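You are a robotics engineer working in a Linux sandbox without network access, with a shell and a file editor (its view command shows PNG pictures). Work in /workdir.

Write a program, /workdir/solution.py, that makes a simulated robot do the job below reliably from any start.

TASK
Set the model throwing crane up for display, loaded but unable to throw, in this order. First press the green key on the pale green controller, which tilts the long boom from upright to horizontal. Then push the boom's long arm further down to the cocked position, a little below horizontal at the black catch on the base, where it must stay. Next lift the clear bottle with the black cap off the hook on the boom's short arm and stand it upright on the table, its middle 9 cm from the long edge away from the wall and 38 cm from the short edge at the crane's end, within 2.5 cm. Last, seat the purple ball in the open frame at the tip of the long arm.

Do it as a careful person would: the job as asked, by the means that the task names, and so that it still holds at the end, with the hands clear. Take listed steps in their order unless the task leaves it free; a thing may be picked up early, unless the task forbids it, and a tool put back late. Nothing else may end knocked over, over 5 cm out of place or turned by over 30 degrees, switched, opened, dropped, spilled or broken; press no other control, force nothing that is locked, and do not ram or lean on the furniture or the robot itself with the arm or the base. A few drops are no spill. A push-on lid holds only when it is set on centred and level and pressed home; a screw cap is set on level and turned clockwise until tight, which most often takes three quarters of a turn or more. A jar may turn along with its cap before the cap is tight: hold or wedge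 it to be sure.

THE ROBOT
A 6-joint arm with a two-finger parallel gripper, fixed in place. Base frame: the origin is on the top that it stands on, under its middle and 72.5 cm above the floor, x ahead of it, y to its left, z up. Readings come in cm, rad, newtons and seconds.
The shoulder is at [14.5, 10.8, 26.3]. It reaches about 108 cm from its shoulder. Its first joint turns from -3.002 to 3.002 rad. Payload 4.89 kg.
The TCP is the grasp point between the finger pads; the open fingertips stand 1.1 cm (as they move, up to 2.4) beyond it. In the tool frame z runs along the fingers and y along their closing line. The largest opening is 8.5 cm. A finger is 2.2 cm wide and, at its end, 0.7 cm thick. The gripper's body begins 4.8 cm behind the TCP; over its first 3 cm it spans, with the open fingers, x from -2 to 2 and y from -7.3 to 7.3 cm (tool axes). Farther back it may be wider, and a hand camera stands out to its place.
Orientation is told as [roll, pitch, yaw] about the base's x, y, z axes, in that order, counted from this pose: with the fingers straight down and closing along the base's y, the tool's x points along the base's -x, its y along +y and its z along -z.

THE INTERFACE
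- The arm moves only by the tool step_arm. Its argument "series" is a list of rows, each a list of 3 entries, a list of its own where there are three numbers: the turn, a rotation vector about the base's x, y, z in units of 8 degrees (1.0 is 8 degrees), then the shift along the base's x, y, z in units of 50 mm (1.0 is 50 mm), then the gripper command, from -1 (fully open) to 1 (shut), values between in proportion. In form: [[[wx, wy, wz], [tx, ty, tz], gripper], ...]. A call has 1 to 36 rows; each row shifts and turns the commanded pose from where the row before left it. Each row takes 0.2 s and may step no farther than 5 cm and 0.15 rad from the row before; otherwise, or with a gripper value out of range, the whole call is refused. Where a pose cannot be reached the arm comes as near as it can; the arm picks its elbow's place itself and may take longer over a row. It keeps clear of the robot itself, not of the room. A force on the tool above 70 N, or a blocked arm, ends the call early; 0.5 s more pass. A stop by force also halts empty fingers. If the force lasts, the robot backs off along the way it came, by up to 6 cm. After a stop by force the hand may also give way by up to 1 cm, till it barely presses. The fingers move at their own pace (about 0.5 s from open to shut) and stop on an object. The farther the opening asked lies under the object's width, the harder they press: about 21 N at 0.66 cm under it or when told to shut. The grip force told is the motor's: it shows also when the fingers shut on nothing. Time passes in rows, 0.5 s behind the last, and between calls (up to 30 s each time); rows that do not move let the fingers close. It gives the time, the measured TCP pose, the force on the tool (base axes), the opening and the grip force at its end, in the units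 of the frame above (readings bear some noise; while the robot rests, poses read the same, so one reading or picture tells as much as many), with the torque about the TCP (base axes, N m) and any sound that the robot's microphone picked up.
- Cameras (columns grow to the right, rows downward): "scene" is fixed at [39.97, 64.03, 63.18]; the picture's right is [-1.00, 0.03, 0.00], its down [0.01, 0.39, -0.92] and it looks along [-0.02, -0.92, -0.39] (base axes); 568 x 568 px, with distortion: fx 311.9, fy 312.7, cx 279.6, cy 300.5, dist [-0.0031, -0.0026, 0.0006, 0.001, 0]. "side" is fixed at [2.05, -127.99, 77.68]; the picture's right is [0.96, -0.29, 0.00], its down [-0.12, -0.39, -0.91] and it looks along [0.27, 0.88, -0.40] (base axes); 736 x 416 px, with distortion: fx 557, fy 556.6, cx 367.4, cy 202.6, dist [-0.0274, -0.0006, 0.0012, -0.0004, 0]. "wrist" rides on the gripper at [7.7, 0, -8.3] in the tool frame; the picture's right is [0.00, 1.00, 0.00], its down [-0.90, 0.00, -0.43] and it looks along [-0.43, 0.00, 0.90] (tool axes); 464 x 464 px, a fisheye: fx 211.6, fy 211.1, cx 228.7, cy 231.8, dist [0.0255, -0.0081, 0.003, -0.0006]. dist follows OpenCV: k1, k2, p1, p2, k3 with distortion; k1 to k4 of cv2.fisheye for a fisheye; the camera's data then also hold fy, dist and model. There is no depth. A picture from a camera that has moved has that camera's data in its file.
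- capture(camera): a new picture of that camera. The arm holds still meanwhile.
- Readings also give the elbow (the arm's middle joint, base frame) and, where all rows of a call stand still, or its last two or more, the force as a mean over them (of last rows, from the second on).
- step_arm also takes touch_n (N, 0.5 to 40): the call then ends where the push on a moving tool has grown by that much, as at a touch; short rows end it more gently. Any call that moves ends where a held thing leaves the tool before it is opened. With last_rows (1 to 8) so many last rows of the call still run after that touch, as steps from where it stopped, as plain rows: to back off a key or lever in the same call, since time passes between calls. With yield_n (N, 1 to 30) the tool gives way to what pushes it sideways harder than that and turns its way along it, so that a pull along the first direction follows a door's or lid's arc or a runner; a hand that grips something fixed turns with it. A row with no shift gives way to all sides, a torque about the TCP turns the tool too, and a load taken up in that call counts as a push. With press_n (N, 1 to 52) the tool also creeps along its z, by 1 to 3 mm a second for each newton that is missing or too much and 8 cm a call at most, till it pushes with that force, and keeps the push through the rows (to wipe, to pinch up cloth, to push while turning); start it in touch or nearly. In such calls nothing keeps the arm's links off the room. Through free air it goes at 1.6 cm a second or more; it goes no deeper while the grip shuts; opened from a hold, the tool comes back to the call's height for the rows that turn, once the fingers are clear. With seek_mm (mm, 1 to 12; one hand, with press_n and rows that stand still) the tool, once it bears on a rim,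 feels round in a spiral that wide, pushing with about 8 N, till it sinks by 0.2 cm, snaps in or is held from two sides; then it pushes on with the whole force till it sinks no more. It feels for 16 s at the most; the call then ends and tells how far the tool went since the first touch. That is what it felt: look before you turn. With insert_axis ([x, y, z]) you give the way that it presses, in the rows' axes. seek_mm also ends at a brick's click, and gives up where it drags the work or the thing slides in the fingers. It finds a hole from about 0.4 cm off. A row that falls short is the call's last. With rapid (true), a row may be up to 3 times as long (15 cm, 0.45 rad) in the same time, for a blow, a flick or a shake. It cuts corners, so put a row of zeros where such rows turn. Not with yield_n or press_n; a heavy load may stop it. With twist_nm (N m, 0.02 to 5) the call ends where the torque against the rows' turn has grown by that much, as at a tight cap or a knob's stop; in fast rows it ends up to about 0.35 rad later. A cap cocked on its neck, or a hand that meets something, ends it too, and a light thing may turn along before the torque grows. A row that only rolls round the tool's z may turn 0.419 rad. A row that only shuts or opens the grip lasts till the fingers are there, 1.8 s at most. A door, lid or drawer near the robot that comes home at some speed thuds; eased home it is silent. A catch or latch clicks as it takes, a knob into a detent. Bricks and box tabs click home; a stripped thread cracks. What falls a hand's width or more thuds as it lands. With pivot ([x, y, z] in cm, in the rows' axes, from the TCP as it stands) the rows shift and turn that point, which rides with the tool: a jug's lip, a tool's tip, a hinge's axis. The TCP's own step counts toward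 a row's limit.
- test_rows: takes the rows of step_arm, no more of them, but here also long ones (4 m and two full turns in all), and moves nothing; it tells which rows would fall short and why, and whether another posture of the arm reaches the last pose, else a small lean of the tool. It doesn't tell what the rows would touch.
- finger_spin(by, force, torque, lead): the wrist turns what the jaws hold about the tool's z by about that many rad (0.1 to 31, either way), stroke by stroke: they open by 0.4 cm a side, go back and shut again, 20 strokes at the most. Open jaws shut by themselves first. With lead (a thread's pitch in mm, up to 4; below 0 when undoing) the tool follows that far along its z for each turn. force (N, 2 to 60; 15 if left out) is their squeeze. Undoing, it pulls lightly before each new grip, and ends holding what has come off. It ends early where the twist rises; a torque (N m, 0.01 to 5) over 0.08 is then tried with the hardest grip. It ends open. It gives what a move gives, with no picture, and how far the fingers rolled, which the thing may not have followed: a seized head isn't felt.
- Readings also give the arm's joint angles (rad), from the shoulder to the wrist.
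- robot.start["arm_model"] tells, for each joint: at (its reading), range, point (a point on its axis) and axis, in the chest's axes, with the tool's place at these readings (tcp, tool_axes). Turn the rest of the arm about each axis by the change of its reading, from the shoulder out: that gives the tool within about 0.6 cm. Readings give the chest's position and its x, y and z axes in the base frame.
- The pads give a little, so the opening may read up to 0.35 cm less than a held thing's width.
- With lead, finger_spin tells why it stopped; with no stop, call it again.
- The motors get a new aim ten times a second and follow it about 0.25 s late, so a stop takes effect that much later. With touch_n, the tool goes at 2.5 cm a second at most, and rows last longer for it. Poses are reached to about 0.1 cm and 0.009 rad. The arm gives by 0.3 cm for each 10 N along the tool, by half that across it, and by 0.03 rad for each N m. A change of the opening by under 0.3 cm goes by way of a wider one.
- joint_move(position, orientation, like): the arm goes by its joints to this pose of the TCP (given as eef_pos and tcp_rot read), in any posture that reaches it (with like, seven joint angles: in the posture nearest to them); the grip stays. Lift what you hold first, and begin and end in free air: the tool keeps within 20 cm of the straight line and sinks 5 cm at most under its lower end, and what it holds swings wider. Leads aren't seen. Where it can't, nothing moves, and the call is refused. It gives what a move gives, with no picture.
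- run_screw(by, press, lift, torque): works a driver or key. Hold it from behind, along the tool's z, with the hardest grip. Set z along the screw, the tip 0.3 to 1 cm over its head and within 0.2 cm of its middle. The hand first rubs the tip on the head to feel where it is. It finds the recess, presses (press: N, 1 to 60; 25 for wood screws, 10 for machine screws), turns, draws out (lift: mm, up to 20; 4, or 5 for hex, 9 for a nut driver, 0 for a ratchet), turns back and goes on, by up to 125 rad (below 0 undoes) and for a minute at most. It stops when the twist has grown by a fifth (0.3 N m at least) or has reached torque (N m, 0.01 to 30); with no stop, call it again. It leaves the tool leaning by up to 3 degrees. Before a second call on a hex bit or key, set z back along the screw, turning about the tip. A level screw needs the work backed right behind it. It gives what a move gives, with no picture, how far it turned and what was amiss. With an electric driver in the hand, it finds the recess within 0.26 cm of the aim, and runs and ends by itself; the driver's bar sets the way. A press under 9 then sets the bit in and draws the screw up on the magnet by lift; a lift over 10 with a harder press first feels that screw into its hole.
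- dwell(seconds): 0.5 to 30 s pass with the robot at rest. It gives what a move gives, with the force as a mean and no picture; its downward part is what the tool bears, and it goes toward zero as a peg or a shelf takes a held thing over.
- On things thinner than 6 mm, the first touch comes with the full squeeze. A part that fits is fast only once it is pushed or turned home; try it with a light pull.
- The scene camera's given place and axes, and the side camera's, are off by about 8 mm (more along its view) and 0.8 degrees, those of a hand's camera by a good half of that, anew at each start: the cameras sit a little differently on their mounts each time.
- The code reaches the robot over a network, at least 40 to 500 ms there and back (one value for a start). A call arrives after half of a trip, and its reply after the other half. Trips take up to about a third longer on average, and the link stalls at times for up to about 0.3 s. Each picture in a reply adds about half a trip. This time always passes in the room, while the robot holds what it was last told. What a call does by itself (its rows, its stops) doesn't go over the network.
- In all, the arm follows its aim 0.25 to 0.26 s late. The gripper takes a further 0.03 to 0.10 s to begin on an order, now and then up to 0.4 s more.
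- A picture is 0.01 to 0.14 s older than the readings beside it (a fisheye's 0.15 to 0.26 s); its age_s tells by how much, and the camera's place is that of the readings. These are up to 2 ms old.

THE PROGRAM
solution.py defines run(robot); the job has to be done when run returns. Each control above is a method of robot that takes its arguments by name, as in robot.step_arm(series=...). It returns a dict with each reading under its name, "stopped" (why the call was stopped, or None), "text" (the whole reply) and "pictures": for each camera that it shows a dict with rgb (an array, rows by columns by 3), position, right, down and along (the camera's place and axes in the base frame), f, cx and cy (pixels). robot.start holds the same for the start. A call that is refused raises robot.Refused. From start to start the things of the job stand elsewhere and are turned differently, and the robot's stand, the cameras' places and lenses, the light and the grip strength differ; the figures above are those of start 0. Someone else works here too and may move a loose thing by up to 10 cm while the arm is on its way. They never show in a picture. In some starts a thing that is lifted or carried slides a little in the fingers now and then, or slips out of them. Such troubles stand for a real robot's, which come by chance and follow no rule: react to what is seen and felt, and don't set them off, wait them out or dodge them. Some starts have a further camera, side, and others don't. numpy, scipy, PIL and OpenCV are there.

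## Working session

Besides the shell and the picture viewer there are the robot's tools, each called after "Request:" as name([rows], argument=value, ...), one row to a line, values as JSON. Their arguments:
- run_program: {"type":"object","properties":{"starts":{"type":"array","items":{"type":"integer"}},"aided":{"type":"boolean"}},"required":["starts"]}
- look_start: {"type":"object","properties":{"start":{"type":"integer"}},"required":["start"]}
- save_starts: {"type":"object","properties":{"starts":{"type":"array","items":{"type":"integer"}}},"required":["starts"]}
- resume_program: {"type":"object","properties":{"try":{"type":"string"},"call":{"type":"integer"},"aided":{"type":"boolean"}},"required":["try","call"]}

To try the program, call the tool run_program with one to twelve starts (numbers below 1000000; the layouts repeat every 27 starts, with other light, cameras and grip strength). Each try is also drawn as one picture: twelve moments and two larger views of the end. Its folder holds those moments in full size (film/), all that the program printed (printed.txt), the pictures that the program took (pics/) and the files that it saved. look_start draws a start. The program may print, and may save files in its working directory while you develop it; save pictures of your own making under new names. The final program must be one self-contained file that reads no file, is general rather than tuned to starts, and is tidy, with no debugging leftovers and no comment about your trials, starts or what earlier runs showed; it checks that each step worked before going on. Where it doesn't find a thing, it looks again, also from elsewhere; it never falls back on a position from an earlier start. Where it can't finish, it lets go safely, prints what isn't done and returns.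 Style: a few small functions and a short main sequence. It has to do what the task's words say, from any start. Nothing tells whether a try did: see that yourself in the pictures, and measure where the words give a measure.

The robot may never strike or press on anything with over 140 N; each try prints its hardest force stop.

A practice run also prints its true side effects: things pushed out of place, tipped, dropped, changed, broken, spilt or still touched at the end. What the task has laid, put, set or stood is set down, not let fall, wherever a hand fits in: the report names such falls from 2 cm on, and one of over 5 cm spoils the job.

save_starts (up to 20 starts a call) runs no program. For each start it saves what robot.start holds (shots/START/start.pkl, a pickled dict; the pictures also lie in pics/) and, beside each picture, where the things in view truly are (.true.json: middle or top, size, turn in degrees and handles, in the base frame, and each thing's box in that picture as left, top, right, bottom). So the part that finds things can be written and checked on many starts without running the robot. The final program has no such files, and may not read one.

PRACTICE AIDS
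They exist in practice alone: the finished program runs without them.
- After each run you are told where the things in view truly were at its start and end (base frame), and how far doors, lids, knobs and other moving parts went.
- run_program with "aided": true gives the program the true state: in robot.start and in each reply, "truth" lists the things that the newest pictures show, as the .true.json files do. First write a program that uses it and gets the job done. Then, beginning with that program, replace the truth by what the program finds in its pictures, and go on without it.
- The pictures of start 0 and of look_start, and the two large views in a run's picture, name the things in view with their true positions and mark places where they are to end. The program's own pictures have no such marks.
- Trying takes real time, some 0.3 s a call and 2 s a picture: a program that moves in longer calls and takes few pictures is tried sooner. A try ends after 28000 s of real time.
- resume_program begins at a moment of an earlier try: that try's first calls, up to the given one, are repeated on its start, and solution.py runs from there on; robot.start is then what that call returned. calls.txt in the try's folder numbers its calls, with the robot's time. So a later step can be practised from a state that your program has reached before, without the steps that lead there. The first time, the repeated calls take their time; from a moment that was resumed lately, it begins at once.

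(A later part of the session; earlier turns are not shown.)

```bash
cd /workdir && cat main.py
```

```text
"""Set the model throwing crane up for display: level the boom, cock it, unhook the bottle, seat the ball.

Lengths are in cm and angles in degrees. A pose of the hand is (x, y, z, yaw, lean): the hand points down,
turned by yaw about the vertical and leant about its closing line, away from its camera.
Places on the crane are (out, side, up) from the boom's pivot, with out towards the short arm.
"""
from itertools import product

import cv2
import numpy as np
from scipy import ndimage
from scipy.optimize import least_squares
from scipy.spatial.distance import cdist
from scipy.spatial.transform import Rotation

# The hand and the arm.
OPEN, SHUT = -1.0, 1.0
SHUT_TIPS = 2.35                      # shut fingertips beyond the TCP
UPPER_ARM, FOREARM, WRIST, WRIST_LINK, WRIST_OFFSET = 42.5, 39.2, 24.2, 10.0, 13.3
BACK_LIMIT = -18.0                    # the robot stands at a wall: no part of the arm goes behind this x
ABOVE_ALL = 58.0
LOOKOUTS = [(50, -8), (48, 14), (52, -26), (40, 28), (34, -42)]

# The things' own measures.
BOX_SIDES, BOX_TOP, KEY_TOP, KEY_PITCH = (8.5, 11.2), 4.4, 4.7, 2.65
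PIVOT_HEIGHT, BOOM_TOP, PUSH_ARM = 18.1, 1.0, 22.0
UPRIGHT, LEVEL, COCKED, PAST_CATCH, UNLOADED = 41.0, 0.5, -12.9, -16.3, -18.0      # rise of the long arm
FRAME, SEAT = (-48.9, 0, 0.4), (-0.2, 0, 2.0)                       # on the boom; the ball's middle from there
FORK_END, LOOP_BAR, HUNG_CAP = (22.4, 0, 5.2), (19.4, 0, 4.6), (23.0, 0, -3.0)      # with the boom cocked
HUNG_TILT, GRASP_LEAN = 17.0, 8.0
CAP_RADIUS, CAP_HALF, CAP_HEIGHT, BOTTLE_RADIUS, BALL_RADIUS = 3.65, 1.25, 19.55, 4.4, 2.6
BALL_OUT, LEAST_BALL_OUT = 0.85, 0.4    # the ball's middle beyond the TCP, so that the fingertips clear the frame
FROM_LONG_EDGE, FROM_SHORT_EDGE = 9.0, 38.0

UP = np.array([0.0, 0.0, 1.0])


class Trouble(Exception):
    """A step that cannot be finished."""


def turn(yaw, lean=0.0):
    return Rotation.from_euler("ZY", [yaw, lean], degrees=True).as_matrix()


def pose(place, yaw, lean=0.0):
    return np.array([*place, yaw, lean], float)


def backed(start, by):
    """The pose drawn back along the fingers."""
    return pose(start[:3] + by * turn(*start[3:])[:, 2], *start[3:])


def unit(vectors):
    return vectors / np.linalg.norm(vectors, axis=-1, keepdims=True)


def apart(a, b):
    """Horizontal distance."""
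    return np.hypot(a[0] - b[0], a[1] - b[1])


def heading(vector):
    return np.degrees(np.arctan2(vector[1], vector[0]))


class Crane:
    def __init__(self, pivot, yaw):
        self.pivot, self.yaw = pivot, yaw

    def at(self, place, rise=0.0):
        """A place on the crane, or on its boom at that rise, in the base frame."""
        return self.pivot + np.asarray(place, float) @ turn(self.yaw, rise).T


# ---------------------------------------------------------------- the hand

class Hand:
    def __init__(self, robot, site):
        self.robot, self.site, self.reading = robot, site, robot.start
        self.grip, self.mount = OPEN, np.zeros(6)
        self.aim = pose(robot.start["eef_pos"], 0)
        self.aim = self.measured()

    def measured(self):
        _, lean, yaw = np.degrees(self.reading["tcp_rot"])
        return pose(self.reading["eef_pos"], yaw - 360 * round((yaw - self.aim[3]) / 360), lean)

    def rows(self, goals, step, swing):
        rows, here = [], self.aim
        for goal in goals:
            way = goal - here
            count = int(max(np.linalg.norm(way[:3]) / step, np.hypot(*way[3:]) / swing)) + 1
            for i in range(count):
                before, after = (turn(*(here + way * k / count)[3:]) for k in (i, i + 1))
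                spin = Rotation.from_matrix(after @ before.T).as_rotvec(degrees=True)
                rows.append([list(spin / 8), list(way[:3] / count / 5), self.grip])
            here = goal
        return rows

    def reach(self, *goals, step=4.0, swing=7.5, **guard):
        """Go straight from pose to pose. Tells whether the hand got there unstopped."""
        rows = self.rows([*goals, goals[-1]], step, swing)
        for first in range(0, len(rows), 36):
            self.reading = self.robot.step_arm(series=rows[first:first + 36], **guard)
            if self.reading["stopped"] or "out of reach" in self.reading["text"]:
                self.aim = self.measured()
                return False
        self.aim = goals[-1]
        self.aim = (self.aim + self.measured()) / 2
        return True

    def move(self, *goals, **how):
        if not self.reach(*goals, **how):
            raise Trouble(f"the arm did not get through ({self.reading['stopped'] or 'out of reach'})")

    def raised(self, by):
        return self.aim + pose(by * UP, 0)

    def travel(self, goal):
        way = self.site.route(self.aim, goal)
        if not way:
            raise Trouble("there is no free way for the arm")
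        self.move(*way)

    def fingers(self, grip):
        self.grip = grip
        self.reading = self.robot.step_arm(series=[[[0, 0, 0], [0, 0, 0], grip]] * 3)

    def holds(self, width):
        return self.grip == SHUT and abs(self.reading["grip_width"] - width) < 0.7

    def wait(self, seconds):
        self.reading = self.robot.dwell(seconds=seconds)

    def look(self):
        return View(self.robot.capture(camera="wrist")["pictures"]["wrist"], self.mount)

    def search(self, what, places, find):
        """Look from one pose after the other until find(view) gives something."""
        for place in places:
            way = self.site.route(self.aim, place)
            found = find(self.look()) if way and self.reach(*way) else None
            if found is not None:
                return found
        raise Trouble(f"{what} was not found")


# ---------------------------------------------------------------- seeing

class View:
    """A picture of the hand's fisheye camera, scaled so that the room's usual grey is 1."""

    def __init__(self, picture, mount):
        self.picture = picture
        rgb = picture["rgb"].astype(np.float32)
        size = len(rgb)
        self.rgb = rgb / np.median(rgb[size // 8:size * 5 // 8, size // 6:size * 5 // 6], axis=(0, 1))
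        self.remount(mount)

    def remount(self, mount):
        """Correct the camera's given place and axes by a shift and a turn in its own axes."""
        axes = np.array([self.picture[name] for name in ("right", "down", "along")])
        self.eye = self.picture["position"] + mount[:3] @ axes
        self.axes = Rotation.from_rotvec(mount[3:], degrees=True).as_matrix() @ axes
        return self

    def pixels(self, points):
        lens = self.picture
        x, y, z = np.moveaxis((points - self.eye) @ self.axes.T, -1, 0)
        off = np.hypot(x, y) + 1e-9
        angle = np.arctan2(off, z)
        scale = angle * np.polyval([*lens["dist"][::-1], 1], angle ** 2) / off
        return np.stack([lens["f"] * x * scale + lens["cx"], lens["fy"] * y * scale + lens["cy"]], -1)

    def rays(self, pixels):
        lens = self.picture
        matrix = np.array([[lens["f"], 0, lens["cx"]], [0, lens["fy"], lens["cy"]], [0, 0, 1]])
        flat = cv2.fisheye.undistortPoints(pixels.reshape(-1, 1, 2).astype(float), matrix, np.array(lens["dist"]))
        return unit(np.c_[flat[:, 0], np.ones(len(flat))] @ self.axes)

    def colour(self, points):
        where = np.moveaxis(self.pixels(points)[..., ::-1], -1, 0)
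        return np.stack([ndimage.map_coordinates(self.rgb[..., c], where, order=1) for c in range(3)], -1)

    def light(self, points):
        return np.log(self.colour(points).mean(-1) + 0.2)

    def patches(self, mask_of, middle, reach, grain):
        """(area, points) of the patches that mask_of picks on the level plane round middle, largest first."""
        steps = np.arange(-reach, reach, grain)
        grid = middle + np.stack(np.meshgrid(steps, steps, [0.0], indexing="ij"), -1)[:, :, 0]
        labels, count = ndimage.label(ndimage.binary_fill_holes(mask_of(self.colour(grid))))
        patches = [grid[box][labels[box] == i + 1] for i, box in enumerate(ndimage.find_objects(labels))]
        return [(len(patch) * grain ** 2, patch) for patch in sorted(patches, key=len, reverse=True)]


def tinted(strong, weak, least):
    """Mask of the colours whose strong channels all exceed their weak ones by that share."""
    def mask_of(rgb):
        high, low = (rgb[..., ["rgb".index(name) for name in names]] for names in (strong, weak))
        return high.min(-1) - low.max(-1) > least * (rgb.max(-1) + 0.2)
    return mask_of


def find_controller(view):
    """Rough middle of the pale box, known by its sides."""
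    def pale(rgb):
        return ndimage.binary_opening(ndimage.binary_fill_holes(rgb[..., 1] > 1.7), np.ones((9, 9)))
    for area, patch in view.patches(pale, np.array([*view.eye[:2], BOX_TOP]), 45, 0.3):
        sides = np.sort(cv2.minAreaRect(patch[:, :2].astype(np.float32))[1])
        red, green, blue = np.median(view.colour(patch), axis=0)
        if np.abs(sides - BOX_SIDES).max() < 1.2 and area > 0.88 * sides.prod() and green > 1.03 * blue:
            return patch.mean(0)
    return None


def find_keys(view, near):
    """Middles of the green key, the yellow key and the display."""
    found = []
    for mask_of, height, least, most in ((tinted("g", "rb", 0.13), KEY_TOP - 0.1, 0.25, 2.5),
                                         (tinted("rg", "b", 0.25), KEY_TOP - 0.1, 0.4, 2.5),
                                         (tinted("gb", "r", 0.12), BOX_TOP, 8, 25)):
        patches = view.patches(mask_of, np.array([*near[:2], height]), 14, 0.07)
        found.append([patch.mean(0) for area, patch in patches if least < area < most])
    for green, yellow, display in product(*found):
        if abs(apart(green, yellow) - 2 * KEY_PITCH) < 0.6 and max(apart(green, display), apart(yellow, display)) < 6:
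            return np.array([green, yellow, display])
    return None


def fit_mount(views, sightings):
    """The camera's true seat on the hand, from the same marks seen from several poses, and the misfit."""
    seen = [view.pixels(marks) for view, marks in zip(views, sightings)]
    heights = sightings[0][:, 2]

    def misfit(guess):
        marks = np.c_[guess[6:].reshape(-1, 2), heights]
        errors = [view.remount(guess[:6]).pixels(marks) - pixels for view, pixels in zip(views, seen)]
        return np.r_[np.ravel(errors), 0.4 * guess[:6]]
    fit = least_squares(misfit, np.r_[np.zeros(6), sightings[0][:, :2].ravel()], loss="soft_l1")
    return fit.x[:6], np.sqrt(np.mean(fit.fun ** 2))


def find_pivot(view):
    """The crane, from the two magenta spacers on its axle. Its short arm points away from the robot."""
    patches = view.patches(tinted("rb", "g", 0.12), np.array([*view.eye[:2], PIVOT_HEIGHT]), 45, 0.12)
    spacers = [patch.mean(0) for area, patch in patches if 1 < area < 9]
    for a, b in product(spacers, repeat=2):
        out = np.cross(a - b, UP)
        if 3.2 < apart(a, b) < 6.5 and out @ a > 0:
            return Crane((a + b) / 2, heading(out))
    return None


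def boom_contrast(view, crane, rise):
    """How much lighter than both its sides the boom's white top would be, for that crane and rise."""
    outs = np.r_[np.linspace(-26, -3, 50), np.linspace(3, 14, 24)]
    rails = crane.at([[(out, side, 0.85) for out in outs] for side in (-0.55, 0.55)], rise)
    line = rails.mean(0)
    across = unit(np.cross(line[-1] - line[0], line - view.eye))
    return view.light(rails).mean() - view.light(line + np.array([-1.5, -1.15, 1.15, 1.5])[:, None, None] * across).mean()


def find_crane(view, rise):
    """The crane as seen from straight above its boom, which gives its line exactly."""
    best = find_pivot(view)
    if best is None:
        return None
    for sides, yaws in ((np.arange(-0.9, 1, 0.3), np.arange(-12, 12, 0.7)),
                        (np.arange(-0.3, 0.31, 0.05), np.arange(-1, 1.01, 0.1))):
        guesses = [Crane(best.at((0, side, 0)), best.yaw + yaw) for side, yaw in product(sides, yaws)]
        best = max(guesses, key=lambda crane: boom_contrast(view, crane, rise))
    return best if boom_contrast(view, best, rise) > 0.25 else None


def find_rise(view, crane):
    """The long arm's angle above the horizontal, from a view beside the crane."""
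    contrast, rise = max((boom_contrast(view, crane, rise), rise) for rise in np.arange(-24, 46, 0.25))
    return rise if contrast > 0.25 else None


def best_shift(view, light, dark, axes, reach):
    """The shift along two axes at which the light and dark points fit the picture best, and their contrast."""
    shift = np.zeros(3)
    for span, grain in ((reach, 0.2), (0.3, 0.04)):
        steps = np.arange(-span, span + grain / 2, grain)
        shifts = shift + np.array(list(product(steps, steps))) @ axes[:, :2].T
        contrast = (view.light(light + shifts[:, None]) - view.light(dark + shifts[:, None])).mean(1)
        shift = shifts[contrast.argmax()]
    return shift, contrast.max()


def find_cap(view, near, axis, reach):
    """Middle of the cap at that height, from the outline of its black side."""
    side = unit(np.cross(axis, view.eye - near))
    front = np.cross(side, axis)
    angles = np.radians(np.linspace(-75, 75, 25))[:, None]
    arc = CAP_RADIUS * (np.cos(angles) * front + np.sin(angles) * side)
    ends = [(sign * CAP_RADIUS * side + up * axis, sign * side) for sign in (-1, 1) for up in np.linspace(-1, 1, 9)]
    rim = np.vstack([arc + CAP_HALF * axis, arc - CAP_HALF * axis, [point for point, _ in ends]])
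    out = np.vstack([[axis] * len(arc), [-axis] * len(arc), [way for _, way in ends]])
    shift, contrast = best_shift(view, near + rim + 0.3 * out, near + rim - 0.3 * out, np.eye(3), reach)
    return near + shift if contrast > 0.25 else None


def find_frame(view, crane, rise):
    """Middle of the open frame at the long arm's tip, from its light bars round a dark opening."""
    axes, middle = turn(crane.yaw, rise), crane.at(FRAME, rise)
    bars = [(along, sign * 1.7, 0, 0, sign, 0) for sign in (-1, 1) for along in np.linspace(-1.5, 1.5, 9)]
    bars += [(sign * 2.0, along, 0, sign, 0, 0) for sign in (-1, 1) for along in np.linspace(-1.2, 1.2, 9)]
    edge, out = (part @ axes.T for part in np.hsplit(np.array(bars), 2))
    shift, contrast = best_shift(view, middle + edge + 0.2 * out, middle + edge - 0.2 * out, axes, 1.6)
    return middle + shift if contrast > 0.2 else None


def find_edge(view, start, yaw):
    """(point, outward normal) of the table's edge beyond start: a step in light or hue all along a line."""
    def step_at(offsets, yaw):
        out, along = turn(yaw)[:, :2].T
        lines = start + offsets[:, None, None] * out + np.linspace(-20, 20, 120)[:, None] * along
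        light_and_hue = np.log(view.colour(lines) + 0.1) @ [[1 / 3, -3], [1 / 3, 0], [1 / 3, 3]]
        step = ndimage.correlate1d(light_and_hue, np.sign(np.arange(-4, 5)) / 4, axis=0)
        return np.linalg.norm(step.reshape(len(offsets), 6, -1, 2).mean(2), axis=-1).min(1)
< truncated lines 327-400 >
...              (at((-63, 0, low)), at((-63, 0, -2)), 7.5),                        # ball cart
                     (self.keys[0] * (1, 1, 0), self.keys[-1] * (1, 1, 0), 6.0)]        # controller
        if self.bottle is not None:
            foot, loop = self.bottle * (1, 1, 0), self.bottle + turn(self.crane.yaw) @ (-5, 0, 0)
            rods += [(foot, self.bottle - 1.5 * UP, BOTTLE_RADIUS), (loop, loop + 5.5 * UP, 1.7)]
        return np.vstack([beads(*rod) for rod in rods])

    def room(self, hand_pose, obstacles, load=0.0):
        """The least gap from the arm, with a load of that radius, to the things, the wall or the last joint's stop."""
        shape, roll = arm_shape(hand_pose, self.shoulder)
        shape = np.vstack([shape, (*backed(hand_pose, -BALL_OUT)[:3], load)])
        gaps = cdist(shape[:, :3], obstacles[:, :3]) - shape[:, 3:] - obstacles[:, 3]
        return min(gaps.min(), (shape[:, 0] - shape[:, 3]).min() - BACK_LIMIT, (172 - abs(roll)) / 4)

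    def route(self, start, goal, load=0.0):
        """The poses that lead to the goal by a short way with room to spare; none if there is no such way."""
        def detours(end, heights, pushes):
            outward = unit((end[:3] - self.shoulder) * (1, 1, 0))
            return [end + pose(push * outward + max(height - end[2], 0) * UP, 0) for height in heights for push in pushes]

        def length(way):
            return np.linalg.norm(np.diff(way[:, :3], axis=0), axis=1).sum()
        ways = [[start, a, middle, b, goal]
                for a, b in product(*(detours(end, (0, 18, 26, 34, ABOVE_ALL), (0, 12)) for end in (start, goal)))
                for middle in detours((a + b) / 2, [0], (0, 12, -8))]
        obstacles, best, least = self.obstacles(), [], np.inf
        for way in sorted(np.unique(ways, axis=0), key=length):
            if length(way) > least:
                break
            poses = np.vstack([np.linspace(a, b, int(np.ceil(np.abs(b - a) @ (1, 1, 1, 0.15, 0.3) / 3)), endpoint=False)
                               for a, b in zip(way, way[1:])] + [goal])
            rooms = np.array([self.room(one, obstacles, load) for one in poses])
            cost = length(way) + (np.maximum(5 - rooms, 0) ** 2).sum()
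            if cost < least and rooms.min() >= min(rooms[0] - 0.5, 0):
                best, least = way, cost
        return list(best[1:])

    def ball_grasp(self, ball):
        """The grasp of the ball that leaves the arm the most room, as upright as may be."""
        def worth(grasp):
            room = min(self.room(backed(grasp, by), obstacles) for by in (0, 4, 8, 12))
            return min(room, 2.5) - 0.02 * abs(grasp[4]) - 0.002 * abs(grasp[3] + 90)
        obstacles = self.obstacles()
        grasp = max((backed(pose(ball, yaw, lean), BALL_OUT)
                     for yaw, lean in product(range(-240, 151, 15), range(-30, 31, 10))), key=worth)
        if self.room(grasp, obstacles) < 0:
            raise Trouble("there is no room to grasp the ball")
        return grasp


# ---------------------------------------------------------------- the steps

def near_keys(site, offset, yaw):
    return pose(site.keys[0] + turn(site.crane.yaw) @ offset, site.crane.yaw + yaw)


def survey(hand, site):
    """Find the crane and the controller, and learn the camera's seat on the hand from the keys."""
    def both(view):
        found = find_crane(view, UPRIGHT), find_controller(view)
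        return None if any(one is None for one in found) else found
    lookouts = [pose((x, y, ABOVE_ALL), 0) for x, y in LOOKOUTS]
    hand.move(hand.raised(max(ABOVE_ALL - hand.aim[2], 0)))
    site.crane, *site.keys = hand.search("the crane with its controller", lookouts, both)
    for _ in range(3):
        views, sightings = [], []
        for offset, yaw in (((10, 7, 25), 0), ((7, 1, 22), -170), ((1, 4, 12), -170),
                            ((11, 2, 11), -90), ((3, 1, 9), 0)):
            hand.travel(near_keys(site, offset, yaw))
            view = hand.look()
            keys = find_keys(view, site.keys[0])
            if keys is not None:
                site.keys = keys
                views.append(view)
                sightings.append(keys)
        if len(views) >= 4:
            mount, misfit = fit_mount(views, sightings)
            if misfit < 0.7:
                hand.mount = mount
                return
    raise Trouble("the controller's keys were not made out")


def press_green_key(hand, site):
    """Hover over the key till it lies right under the fingertips, then press it."""
    hand.fingers(SHUT)
    for _ in range(5):
        places = [hand.aim] + [near_keys(site, offset, 0) for offset in ((5, 2, 16), (10, 7, 25))]
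        site.keys = hand.search("the green key", places, lambda view: find_keys(view, site.keys[0]))
        green, yellow, _ = site.keys
        row = (heading(yellow - green) - site.crane.yaw) % 180 - 90
        press = pose((*green[:2], KEY_TOP + SHUT_TIPS), site.crane.yaw + row)
        if np.linalg.norm(hand.measured()[:3] - backed(press, 3)[:3]) < 0.3:
            hand.reach(backed(press, 0.6), backed(press, -0.7), step=0.12, touch_n=5)
            hand.move(backed(press, 8))
            return
        hand.move(backed(press, 4), backed(press, 3))
    raise Trouble("the hand did not come to rest over the green key")


def boom_rise(hand, site):
    places = [pose(site.crane.at(place), site.crane.yaw - 90, -15) for place in ((-10, 15, 17), (-14, 20, 22))]
    site.rise = hand.search("the boom", places, lambda view: find_rise(view, site.crane))
    return site.rise


def level_boom(hand, site):
    for _ in range(3):
        press_green_key(hand, site)
        hand.fingers(OPEN)
        hand.wait(3)
        if abs(boom_rise(hand, site) - LEVEL) < 8:
            places = [pose(site.crane.at(place), site.crane.yaw) for place in ((-4, 0, 20), (0, 0, 25), (-7, 1, 18))]
            site.crane = hand.search("the boom's line", places, lambda view: find_crane(view, LEVEL))
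            return
        hand.travel(near_keys(site, (5, 2, 16), 0))
    raise Trouble("the boom did not come level")


def cock_boom(hand, site):
    """Push the long arm past the catch with shut fingers, and ease it back onto the catch."""
    def touching(rise):
        out, rise = 1.1 - PUSH_ARM, np.radians(rise)
        return pose(site.crane.at((-PUSH_ARM, 0, BOOM_TOP / np.cos(rise) - out * np.tan(rise) + SHUT_TIPS)),
                    site.crane.yaw)
    for deeper in (0, 1, 2):
        hand.grip = SHUT
        hand.travel(backed(touching(LEVEL), 6))
        hand.move(backed(touching(LEVEL), 1.5))
        hand.reach(touching(PAST_CATCH - deeper), step=0.25, touch_n=8)
        hand.move(touching(COCKED + 3), step=0.25)
        hand.move(hand.raised(6))
        hand.grip = OPEN
        if boom_rise(hand, site) < COCKED + 3:
            return
    raise Trouble("the boom did not stay at the catch")


def find_goal(hand, site):
    """Where the bottle is to stand, measured from the table's two edges."""
    crane, edges = site.crane, []
    for start, yaw, places in (((-14, 32), 0, ((-10, 30, 18), (-16, 40, 26), (-6, 24, 24))),
                               ((-28, -4), -90, ((-26, -11, 18), (-18, -9, 24), (-30, -13, 22)))):
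        start = crane.at((*start, -PIVOT_HEIGHT))
        places = [pose(crane.at(place), crane.yaw + yaw) for place in places]
        edges.append(hand.search("the table's edge", places,
                                 lambda view: find_edge(view, start, crane.yaw + yaw)))
    (long_point, long_out), (short_point, short_out) = edges
    goal = np.linalg.solve([long_out[:2], short_out[:2]],
                           [long_point @ long_out - FROM_LONG_EDGE, short_point @ short_out - FROM_SHORT_EDGE])
    return np.array([*goal, CAP_HEIGHT])


def unhook_bottle(hand, site):
    """Take the cap from above, just beyond the fork, and lift the loop over the hook's tip.

    Returns the cap's place from the TCP, with the bottle upright in the hand."""
    crane = site.crane
    hung, axis = crane.at(HUNG_CAP), turn(crane.yaw, HUNG_TILT)[:, 2]
    places = [pose(hung + turn(crane.yaw) @ place, crane.yaw - 90) for place in ((1, 10, 14), (-1, 13, 16))]
    for _ in range(3):
        cap = hand.search("the bottle's cap", places, lambda view: find_cap(view, hung, axis, 2))
        side = (cap - hung) @ turn(crane.yaw)[:, 1]
        gate = crane.at(np.add(FORK_END, (2.7, side, 0)))
        way_in = [backed(pose(gate, crane.yaw, lean), by) for by, lean in ((4, -4), (0, 0), (-4, 5), (-7.5, GRASP_LEAN))]
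        hand.travel(backed(way_in[0], 2))
        hand.move(way_in[0])
        if hand.reach(*way_in[1:], step=0.4, swing=1.2, touch_n=4):
            hand.fingers(SHUT)
        if hand.holds(2 * CAP_RADIUS):
            grasp, bar = hand.measured(), crane.at(np.add(LOOP_BAR, (0, side, 0)))
            axes = turn(crane.yaw)

            def lifted(out, up, back):
                arm = turn(crane.yaw, -back) @ axes.T @ (grasp[:3] - bar)
                return pose(bar + axes @ (out, 0, up) + arm, crane.yaw, GRASP_LEAN - back)
            way_out = [lifted(*one) for one in ((-0.4, 1.7, 2), (-0.4, 4.7, 10), (1.5, 4.7, 14), (4, 4.7, HUNG_TILT))]
            if hand.reach(*way_out, step=0.35, swing=1.2, touch_n=9):
                return turn(crane.yaw, -HUNG_TILT) @ axes.T @ (cap - grasp[:3])
            if hand.holds(2 * CAP_RADIUS):
                hand.move(way_out[0], grasp, step=0.35, swing=1.2)
        hand.fingers(OPEN)
        hand.move(*[one for one in way_in[::-1] if one[2] > hand.aim[2]] or way_in[:1], step=0.8, swing=2.5)
    raise Trouble("the bottle did not come off the hook")


def set_down(hand, target):
    """Lower what the hand holds till it rests, at about that pose, and let go. Tells whether it did."""
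    hand.move(target + pose(3 * UP, 0), step=1.5)
    hand.reach(target - pose(1.5 * UP, 0), step=0.15, touch_n=3)
    hand.fingers(OPEN)
    hand.move(hand.raised(9), step=1.5)


def standing_cap(hand, site, near):
    places = [pose(near + turn(site.crane.yaw) @ place, site.crane.yaw + yaw)
              for place, yaw in (((0, 10, 14), -90), ((-3, 0, 13), 0), ((9, 0, 14), -180))]
    return hand.search("the standing bottle", places, lambda view: find_cap(view, near, UP, 6))


def stand_bottle(hand, site):
    goal = find_goal(hand, site)
    cap_offset = unhook_bottle(hand, site)
    target = pose(goal - cap_offset, *hand.aim[3:])
    out, side = turn(site.crane.yaw)[:, :2].T
    site.rise = UNLOADED
    hand.move(hand.aim + pose(12 * side - 2 * out + 2 * UP, 0), target + pose(16 * out + 7 * UP, 0),
              target + pose(7 * UP, 0), step=2.5)
    set_down(hand, target)
    site.bottle = goal
    site.bottle = standing_cap(hand, site, goal)
    if apart(site.bottle, goal) > 1.5:
        raise Trouble("the bottle stands off its place")


def locate_ball(hand, site):
    places = [pose(site.crane.at(place), site.crane.yaw + yaw)
              for place, yaw in (((-6, 20, 20), 0), ((-6, 42, 20), 0), ((-24, 12, 20), -90), ((-36, 0, 20), -90))]
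    return hand.search("the ball", places, lambda view: find_ball(view, BALL_RADIUS))


def pick_ball(hand, site):
    """Grasp the ball where a last look from just above it shows it, and lift it. Returns the grasp."""
    ball = None
    for _ in range(6):
        ball = locate_ball(hand, site) if ball is None else ball
        grasp = site.ball_grasp(ball)
        hand.travel(backed(grasp, 12))
        before, ball = ball, find_ball(hand.look(), BALL_RADIUS)
        if ball is None or apart(ball, before) > 1:
            continue
        grasp = backed(pose(ball, *grasp[3:]), BALL_OUT)
        hand.move(backed(grasp, 6))
        if hand.reach(grasp, step=0.5, touch_n=5):
            hand.fingers(SHUT)
        if not hand.holds(2 * BALL_RADIUS):
            hand.fingers(OPEN)
        hand.reach(backed(grasp, 12), step=1.5)
        if hand.holds(2 * BALL_RADIUS):
            return grasp
        hand.fingers(OPEN)
        ball = None
    raise Trouble("the ball could not be picked up")


def carry_ball(hand, site, goal):
    """Bring the held ball to that pose of the hand. Tells whether it is still held."""
    way = site.route(hand.aim, backed(goal, 5), BALL_RADIUS)
    arrived = way and hand.reach(*way, goal, step=2.5)
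    if hand.holds(2 * BALL_RADIUS) and not arrived:
        raise Trouble("the arm did not get through with the ball")
    return hand.holds(2 * BALL_RADIUS)


def lower_ball(hand, seat):
    """Ease the held ball onto its seat, by where it is seen in the fingers. Tells whether it rests there."""
    for _ in range(3):
        ball = find_ball(hand.look())
        if ball is None or hand.measured()[2] - ball[2] < LEAST_BALL_OUT:
            return False
        target = hand.measured() + pose(seat - ball, 0)
        hand.reach(backed(target, 0.7), step=0.5, touch_n=3)
        hand.reach(backed(target, -0.6), step=0.1, touch_n=2.5)
        ball = find_ball(hand.look())
        if ball is not None and np.linalg.norm(ball - seat) < 0.4:
            return True
        hand.reach(hand.raised(2.5), step=0.5)
    return False


def lay_ball(hand, site, grasp):
    """Lay the held ball on the table, with the hand at that grasp."""
    if carry_ball(hand, site, backed(grasp, 4)):
        hand.reach(backed(grasp, -2), step=0.2, touch_n=2.5)


def find_seat(hand, site):
    """The pose of the hand with its TCP at the middle of the seated ball."""
    crane = site.crane
    if boom_rise(hand, site) > COCKED + 3:
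        raise Trouble("the boom has left the catch")
    yaw = crane.yaw - 180
    places = [pose(crane.at(FRAME, UNLOADED) + turn(crane.yaw) @ place, yaw) for place in ((-1, 0, 12), (2, 0, 15))]
    frame = hand.search("the frame", places, lambda view: find_frame(view, crane, UNLOADED))
    return pose(frame + turn(crane.yaw, UNLOADED) @ SEAT, yaw)


def seat_ball(hand, site):
    seat = find_seat(hand, site)
    for _ in range(6):
        grasp = pick_ball(hand, site)
        seated = carry_ball(hand, site, backed(seat, 4)) and lower_ball(hand, seat[:3])
        if not seated and hand.holds(2 * BALL_RADIUS):
            lay_ball(hand, site, grasp)
        hand.fingers(OPEN)
        hand.move(backed(hand.aim, 9), step=1.5)
        ball = find_ball(hand.look(), seat[2]) if seated else None
        if ball is not None and apart(ball, seat) < 0.8:
            return
    raise Trouble("the ball did not stay in the frame")


def run(robot):
    site = Site(robot.start)
    hand = Hand(robot, site)
    steps = [(level_boom, "level the boom"), (cock_boom, "cock the boom"),
             (stand_bottle, "stand the bottle on the table"), (seat_ball, "seat the ball")]
    try:
        survey(hand, site)
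        while steps:
            steps[0][0](hand, site)
            steps.pop(0)
        hand.move(hand.raised(12))
    except (Trouble, robot.Refused) as trouble:
        print(f"Stopped: {trouble}. Not done: {', '.join(name for _, name in steps)}.")
```

```bash
cd /workdir && cat dbg.py dev.sh xb.py t8.py vw.py; ls runs | tail -20; cat runs/014_start4/log.txt | cut -c1-220 | head -80
```

```text
# ---- development logging (not part of the final program)
import pickle as _pk, time as _tm
_LOG=open('log.txt','w',buffering=1)
def _p(*a): print(*a,file=_LOG)
def _fmt(v):
    if isinstance(v,Crane): return 'Crane(%s, %.2f)'%(np.round(v.pivot,2),v.yaw)
    if isinstance(v,(tuple,list)): return '('+', '.join(_fmt(x) for x in v)+')'
    if isinstance(v,np.ndarray): return str(np.round(v,2).tolist())
    if isinstance(v,(float,np.floating)): return '%.2f'%v
    return str(v)
def _wrap(name):
    f=globals()[name]
    def g(*a,**k):
        r=f(*a,**k); _p('  %s -> %s'%(name,_fmt(r))); return r
    globals()[name]=g
for _n in ('find_controller','find_keys','fit_mount','find_crane','find_rise','best_shift','find_cap','find_frame','find_edge','find_ball','find_goal','lower_ball','unhook_bottle','pick_ball','set_down'):
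    if _n in globals(): _wrap(_n)
class _Rob:
    def __init__(s,r): s.r=r; s.start=r.start; s.Refused=r.Refused; s.n=0
    def __getattr__(s,name):
        def call(**k):
            r=getattr(s.r,name)(**k); s.n+=1
            if name=='capture':
                _p(s.n,'capture')
                for t in r.get('truth',[]):
                    if t['name']=='drinking bottle' or (t['name']=='plastic ball' and t['centre'][0]>5): _p('     TRUE',t['name'],t['centre'],t.get('tilt'))
            elif 'eef_pos' in r:
                _p(s.n,name,len(k.get('series',[])),k.get('touch_n',''),'t',r['time'],r['eef_pos'],np.round(np.degrees(r['tcp_rot'])).astype(int).tolist(),'F',r['ft_force'],'w',r['grip_width'],'STOP '+r['stopped'][11:].replace('the force on the tool changed by as much as was asked','touch').split('; the commanded')[0] if r['stopped'] else '',[l[:160] for l in r['text'].split('\n') if 'heard' in l or 'out of reach' in l] or '')
            else: _p(s.n,name,r['text'][:300])
            return r
        return call
_look=Hand.look
def _look2(self):
    v=_look(self); _pk.dump(dict(pic=v.picture,mount=self.mount),open('v%03d.pkl'%self.robot.n,'wb')); return v
Hand.look=_look2
_run=run
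def run(robot): _run(_Rob(robot))
#!/bin/bash
cat /workdir/main.py /workdir/dbg.py "$@" > /workdir/solution.py

def _tb(r,tag):
    for t in r.get('truth',[]):
        if t['name']=='plastic ball' and t['centre'][0]>5:
            R=Rotation.from_euler('xyz',r['tcp_rot']).as_matrix() if 'tcp_rot' in r else None
            print('   TRUE',tag,t['centre'],'in hand',None if R is None else np.round((np.array(t['centre'])-r['eef_pos'])@R,2),r.get('grip_width'),r.get('finger_force'))
def snap(hand,tag):
    r=hand.robot.capture(camera='wrist'); r={**hand.reading,**r}; _tb(r,tag); _pk.dump(dict(pic=r['pictures']['wrist'],mount=hand.mount),open('v%03d.pkl'%hand.robot.n,'wb'))
from main import *
import pickle,sys
def L(f,m=None):
    d=pickle.load(open(f,'rb')); return View(d['pic'],d.get('mount',M0) if m is None else m)
M0=np.array([-0.14, 0.1, 0.32, 0.28, -0.39, -0.05])
def rect(v,o,u,w,W,H,res=0.03,step=1):
    a,b=np.meshgrid(np.arange(-W,W,res),np.arange(-H,H,res))
    X=np.array(o,float)+a[...,None]*np.array(u,float)+b[...,None]*np.array(w,float)
    m=v.pixels(X).astype(np.float32); im=cv2.remap(cv2.cvtColor(v.picture['rgb'],cv2.COLOR_RGB2BGR),m[...,0],m[...,1],cv2.INTER_CUBIC)
    im=(255*(im/255.)**.7).astype(np.uint8); ov=im.copy()
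    for k in range(-int(W),int(W)+1,step): x=int((k+W)/res); cv2.line(ov,(x,0),(x,im.shape[0]),(0,255,255) if k else (0,0,255),1)
    for k in range(-int(H),int(H)+1,step): y=int((k+H)/res); cv2.line(ov,(0,y),(im.shape[1],y),(0,255,255) if k else (0,0,255),1)
    return cv2.addWeighted(im,.75,ov,.25,0)
if __name__=='__main__':
    A=turn(0,-18); o=[12.8,-29,3.4]
    ims=[rect(L(f),o,A[:,0],-A[:,1],8,5,0.025) for f in('runs/009_start0/v055.pkl','runs/008_start0/f1_wrist.pkl','runs/008_start0/f2_wrist.pkl','runs/008_start0/f0_wrist.pkl','runs/009_start0/v069.pkl','runs/009_start0/v085.pkl')]
    for f in('runs/009_start0/v055.pkl','runs/008_start0/f1_wrist.pkl','runs/008_start0/f2_wrist.pkl','runs/008_start0/f0_wrist.pkl','runs/009_start0/v085.pkl'): print(L(f).eye)
    cv2.imwrite('v/a.png',np.vstack([np.hstack(ims[i:i+2]) for i in (0,2,4)]))
import sys,pickle,cv2,numpy as np
def load(f):
    if f.endswith('.png'): return cv2.imread(f)
    return cv2.cvtColor(pickle.load(open(f,'rb'))['pic']['rgb'],cv2.COLOR_RGB2BGR)
def sheet(fs,out,scale=2,cols=2,gamma=0.8):
    ims=[]
    for f in fs:
        box=None
        if ':' in f: f,b=f.split(':'); box=list(map(int,b.split(',')))
        im=load(f)
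        if box: im=im[box[1]:box[3],box[0]:box[2]]
        im=(255*(im/255.)**gamma).astype(np.uint8)
        im=cv2.resize(im,None,fx=scale,fy=scale,interpolation=cv2.INTER_CUBIC if scale>=1 else cv2.INTER_AREA)
        cv2.putText(im,'/'.join(f.split('/')[-2:])[:40],(3,14),0,0.45,(0,255,255),1); ims.append(im)
    h=max(i.shape[0] for i in ims); w=max(i.shape[1] for i in ims)
    ims=[cv2.copyMakeBorder(i,0,h-i.shape[0],0,w-i.shape[1],0) for i in ims]
    while len(ims)%cols: ims.append(ims[0]*0)
    cv2.imwrite(out,np.vstack([np.hstack(ims[i:i+cols]) for i in range(0,len(ims),cols)]))
if __name__=='__main__':
    sheet(sys.argv[4:],sys.argv[1],float(sys.argv[2]),int(sys.argv[3]))
007_start0
008_start0
009_start0
010_start0
011_start0
012_start0
012_start11
012_start6
013_start1
013_start11
013_start2
013_start3
013_start4
013_start6
014_start1
014_start2
014_start3
014_start4
014_start5
014_start6
1 step_arm 4  t 2.1 [45.5, -21.85, 58.08] [0, 0, 0] F [-0.5, -0.9, -0.5] w 8.52  
2 step_arm 7  t 4.2 [50.2, -8.39, 57.83] [0, 0, 0] F [0.1, -0.2, -0.7] w 8.52  
3 capture
  find_crane -> Crane([ 59.93 -28.57  18.1 ], 0.61)
  find_controller -> [30.34, -10.74, 4.4]
4 step_arm 11  t 7.6 [39.87, -3.81, 29.17] [0, 0, 1] F [0.2, -0.5, 0.3] w 8.52  
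5 capture
  find_keys -> [[31.88, -11.9, 4.6], [30.39, -6.74, 4.6], [27.73, -9.65, 4.4]]
6 step_arm 27  t 14.0 [38.98, -10.66, 26.76] [0, 0, -169] F [-0.2, 0.1, -0.1] w 8.52  
7 capture
  find_keys -> None
8 step_arm 7  t 16.3 [32.63, -7.8, 16.6] [0, 0, -170] F [0.3, 0.6, 0.4] w 8.52  
9 capture
  find_keys -> [[31.46, -12.97, 4.6], [29.95, -7.75, 4.6], [27.22, -10.68, 4.4]]
10 step_arm 15  t 20.3 [42.46, -10.79, 15.78] [0, 0, -89] F [1.3, 0.2, 0.0] w 8.52  
11 capture
  find_keys -> None
12 step_arm 15  t 24.3 [34.48, -11.83, 13.83] [0, 0, 1] F [0.4, -1.5, 0.2] w 8.52  
13 capture
  find_keys -> [[32.11, -11.77, 4.6], [30.59, -6.5, 4.6], [27.88, -9.44, 4.4]]
14 step_arm 9  t 27.1 [42.09, -4.26, 29.77] [0, 0, 1] F [0.4, -0.2, -0.2] w 8.52  
15 capture
  find_keys -> [[31.86, -11.91, 4.6], [30.34, -6.74, 4.6], [27.69, -9.64, 4.4]]
16 step_arm 27  t 33.5 [38.84, -11.18, 26.53] [0, 0, -169] F [0.1, 0.0, 0.0] w 8.52  
17 capture
  find_keys -> None
18 step_arm 7  t 35.8 [32.82, -8.02, 16.67] [0, 0, -169] F [0.7, -0.4, 0.1] w 8.52  
19 capture
  find_keys -> [[31.45, -12.98, 4.6], [29.93, -7.77, 4.6], [27.23, -10.69, 4.4]]
20 step_arm 15  t 39.9 [42.45, -10.9, 15.41] [0, 0, -90] F [-0.1, -0.3, 0.0] w 8.52  
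21 capture
  find_keys -> None
22 step_arm 17  t 44.2 [34.64, -12.1, 13.55] [0, 0, 1] F [0.0, -0.5, -1.3] w 8.52  
23 capture
  find_keys -> [[32.11, -11.75, 4.6], [30.6, -6.49, 4.6], [27.88, -9.41, 4.4]]
24 step_arm 9  t 47.0 [41.81, -4.48, 29.3] [0, 0, 1] F [-0.4, 0.8, 0.2] w 8.52  
25 capture
  find_keys -> [[31.87, -11.91, 4.6], [30.33, -6.74, 4.6], [27.69, -9.65, 4.4]]
26 step_arm 27  t 53.4 [38.82, -10.84, 26.59] [0, 0, -169] F [-0.5, -0.6, -0.8] w 8.52  
27 capture
  find_keys -> None
28 step_arm 7  t 55.8 [32.96, -8.09, 16.81] [0, 0, -169] F [0.2, -0.4, -0.4] w 8.52  
29 capture
  find_keys -> [[31.46, -12.98, 4.6], [29.95, -7.75, 4.6], [27.23, -10.68, 4.4]]
30 step_arm 15  t 59.7 [42.48, -10.87, 15.57] [0, 0, -90] F [-0.4, 0.7, 0.6] w 8.52  
31 capture
  find_keys -> None
32 step_arm 17  t 64.2 [34.48, -12.0, 13.76] [0, 0, 1] F [-0.5, 0.7, 0.8] w 8.52  
33 capture
  find_keys -> [[32.1, -11.78, 4.6], [30.58, -6.51, 4.6], [27.88, -9.44, 4.4]]
```

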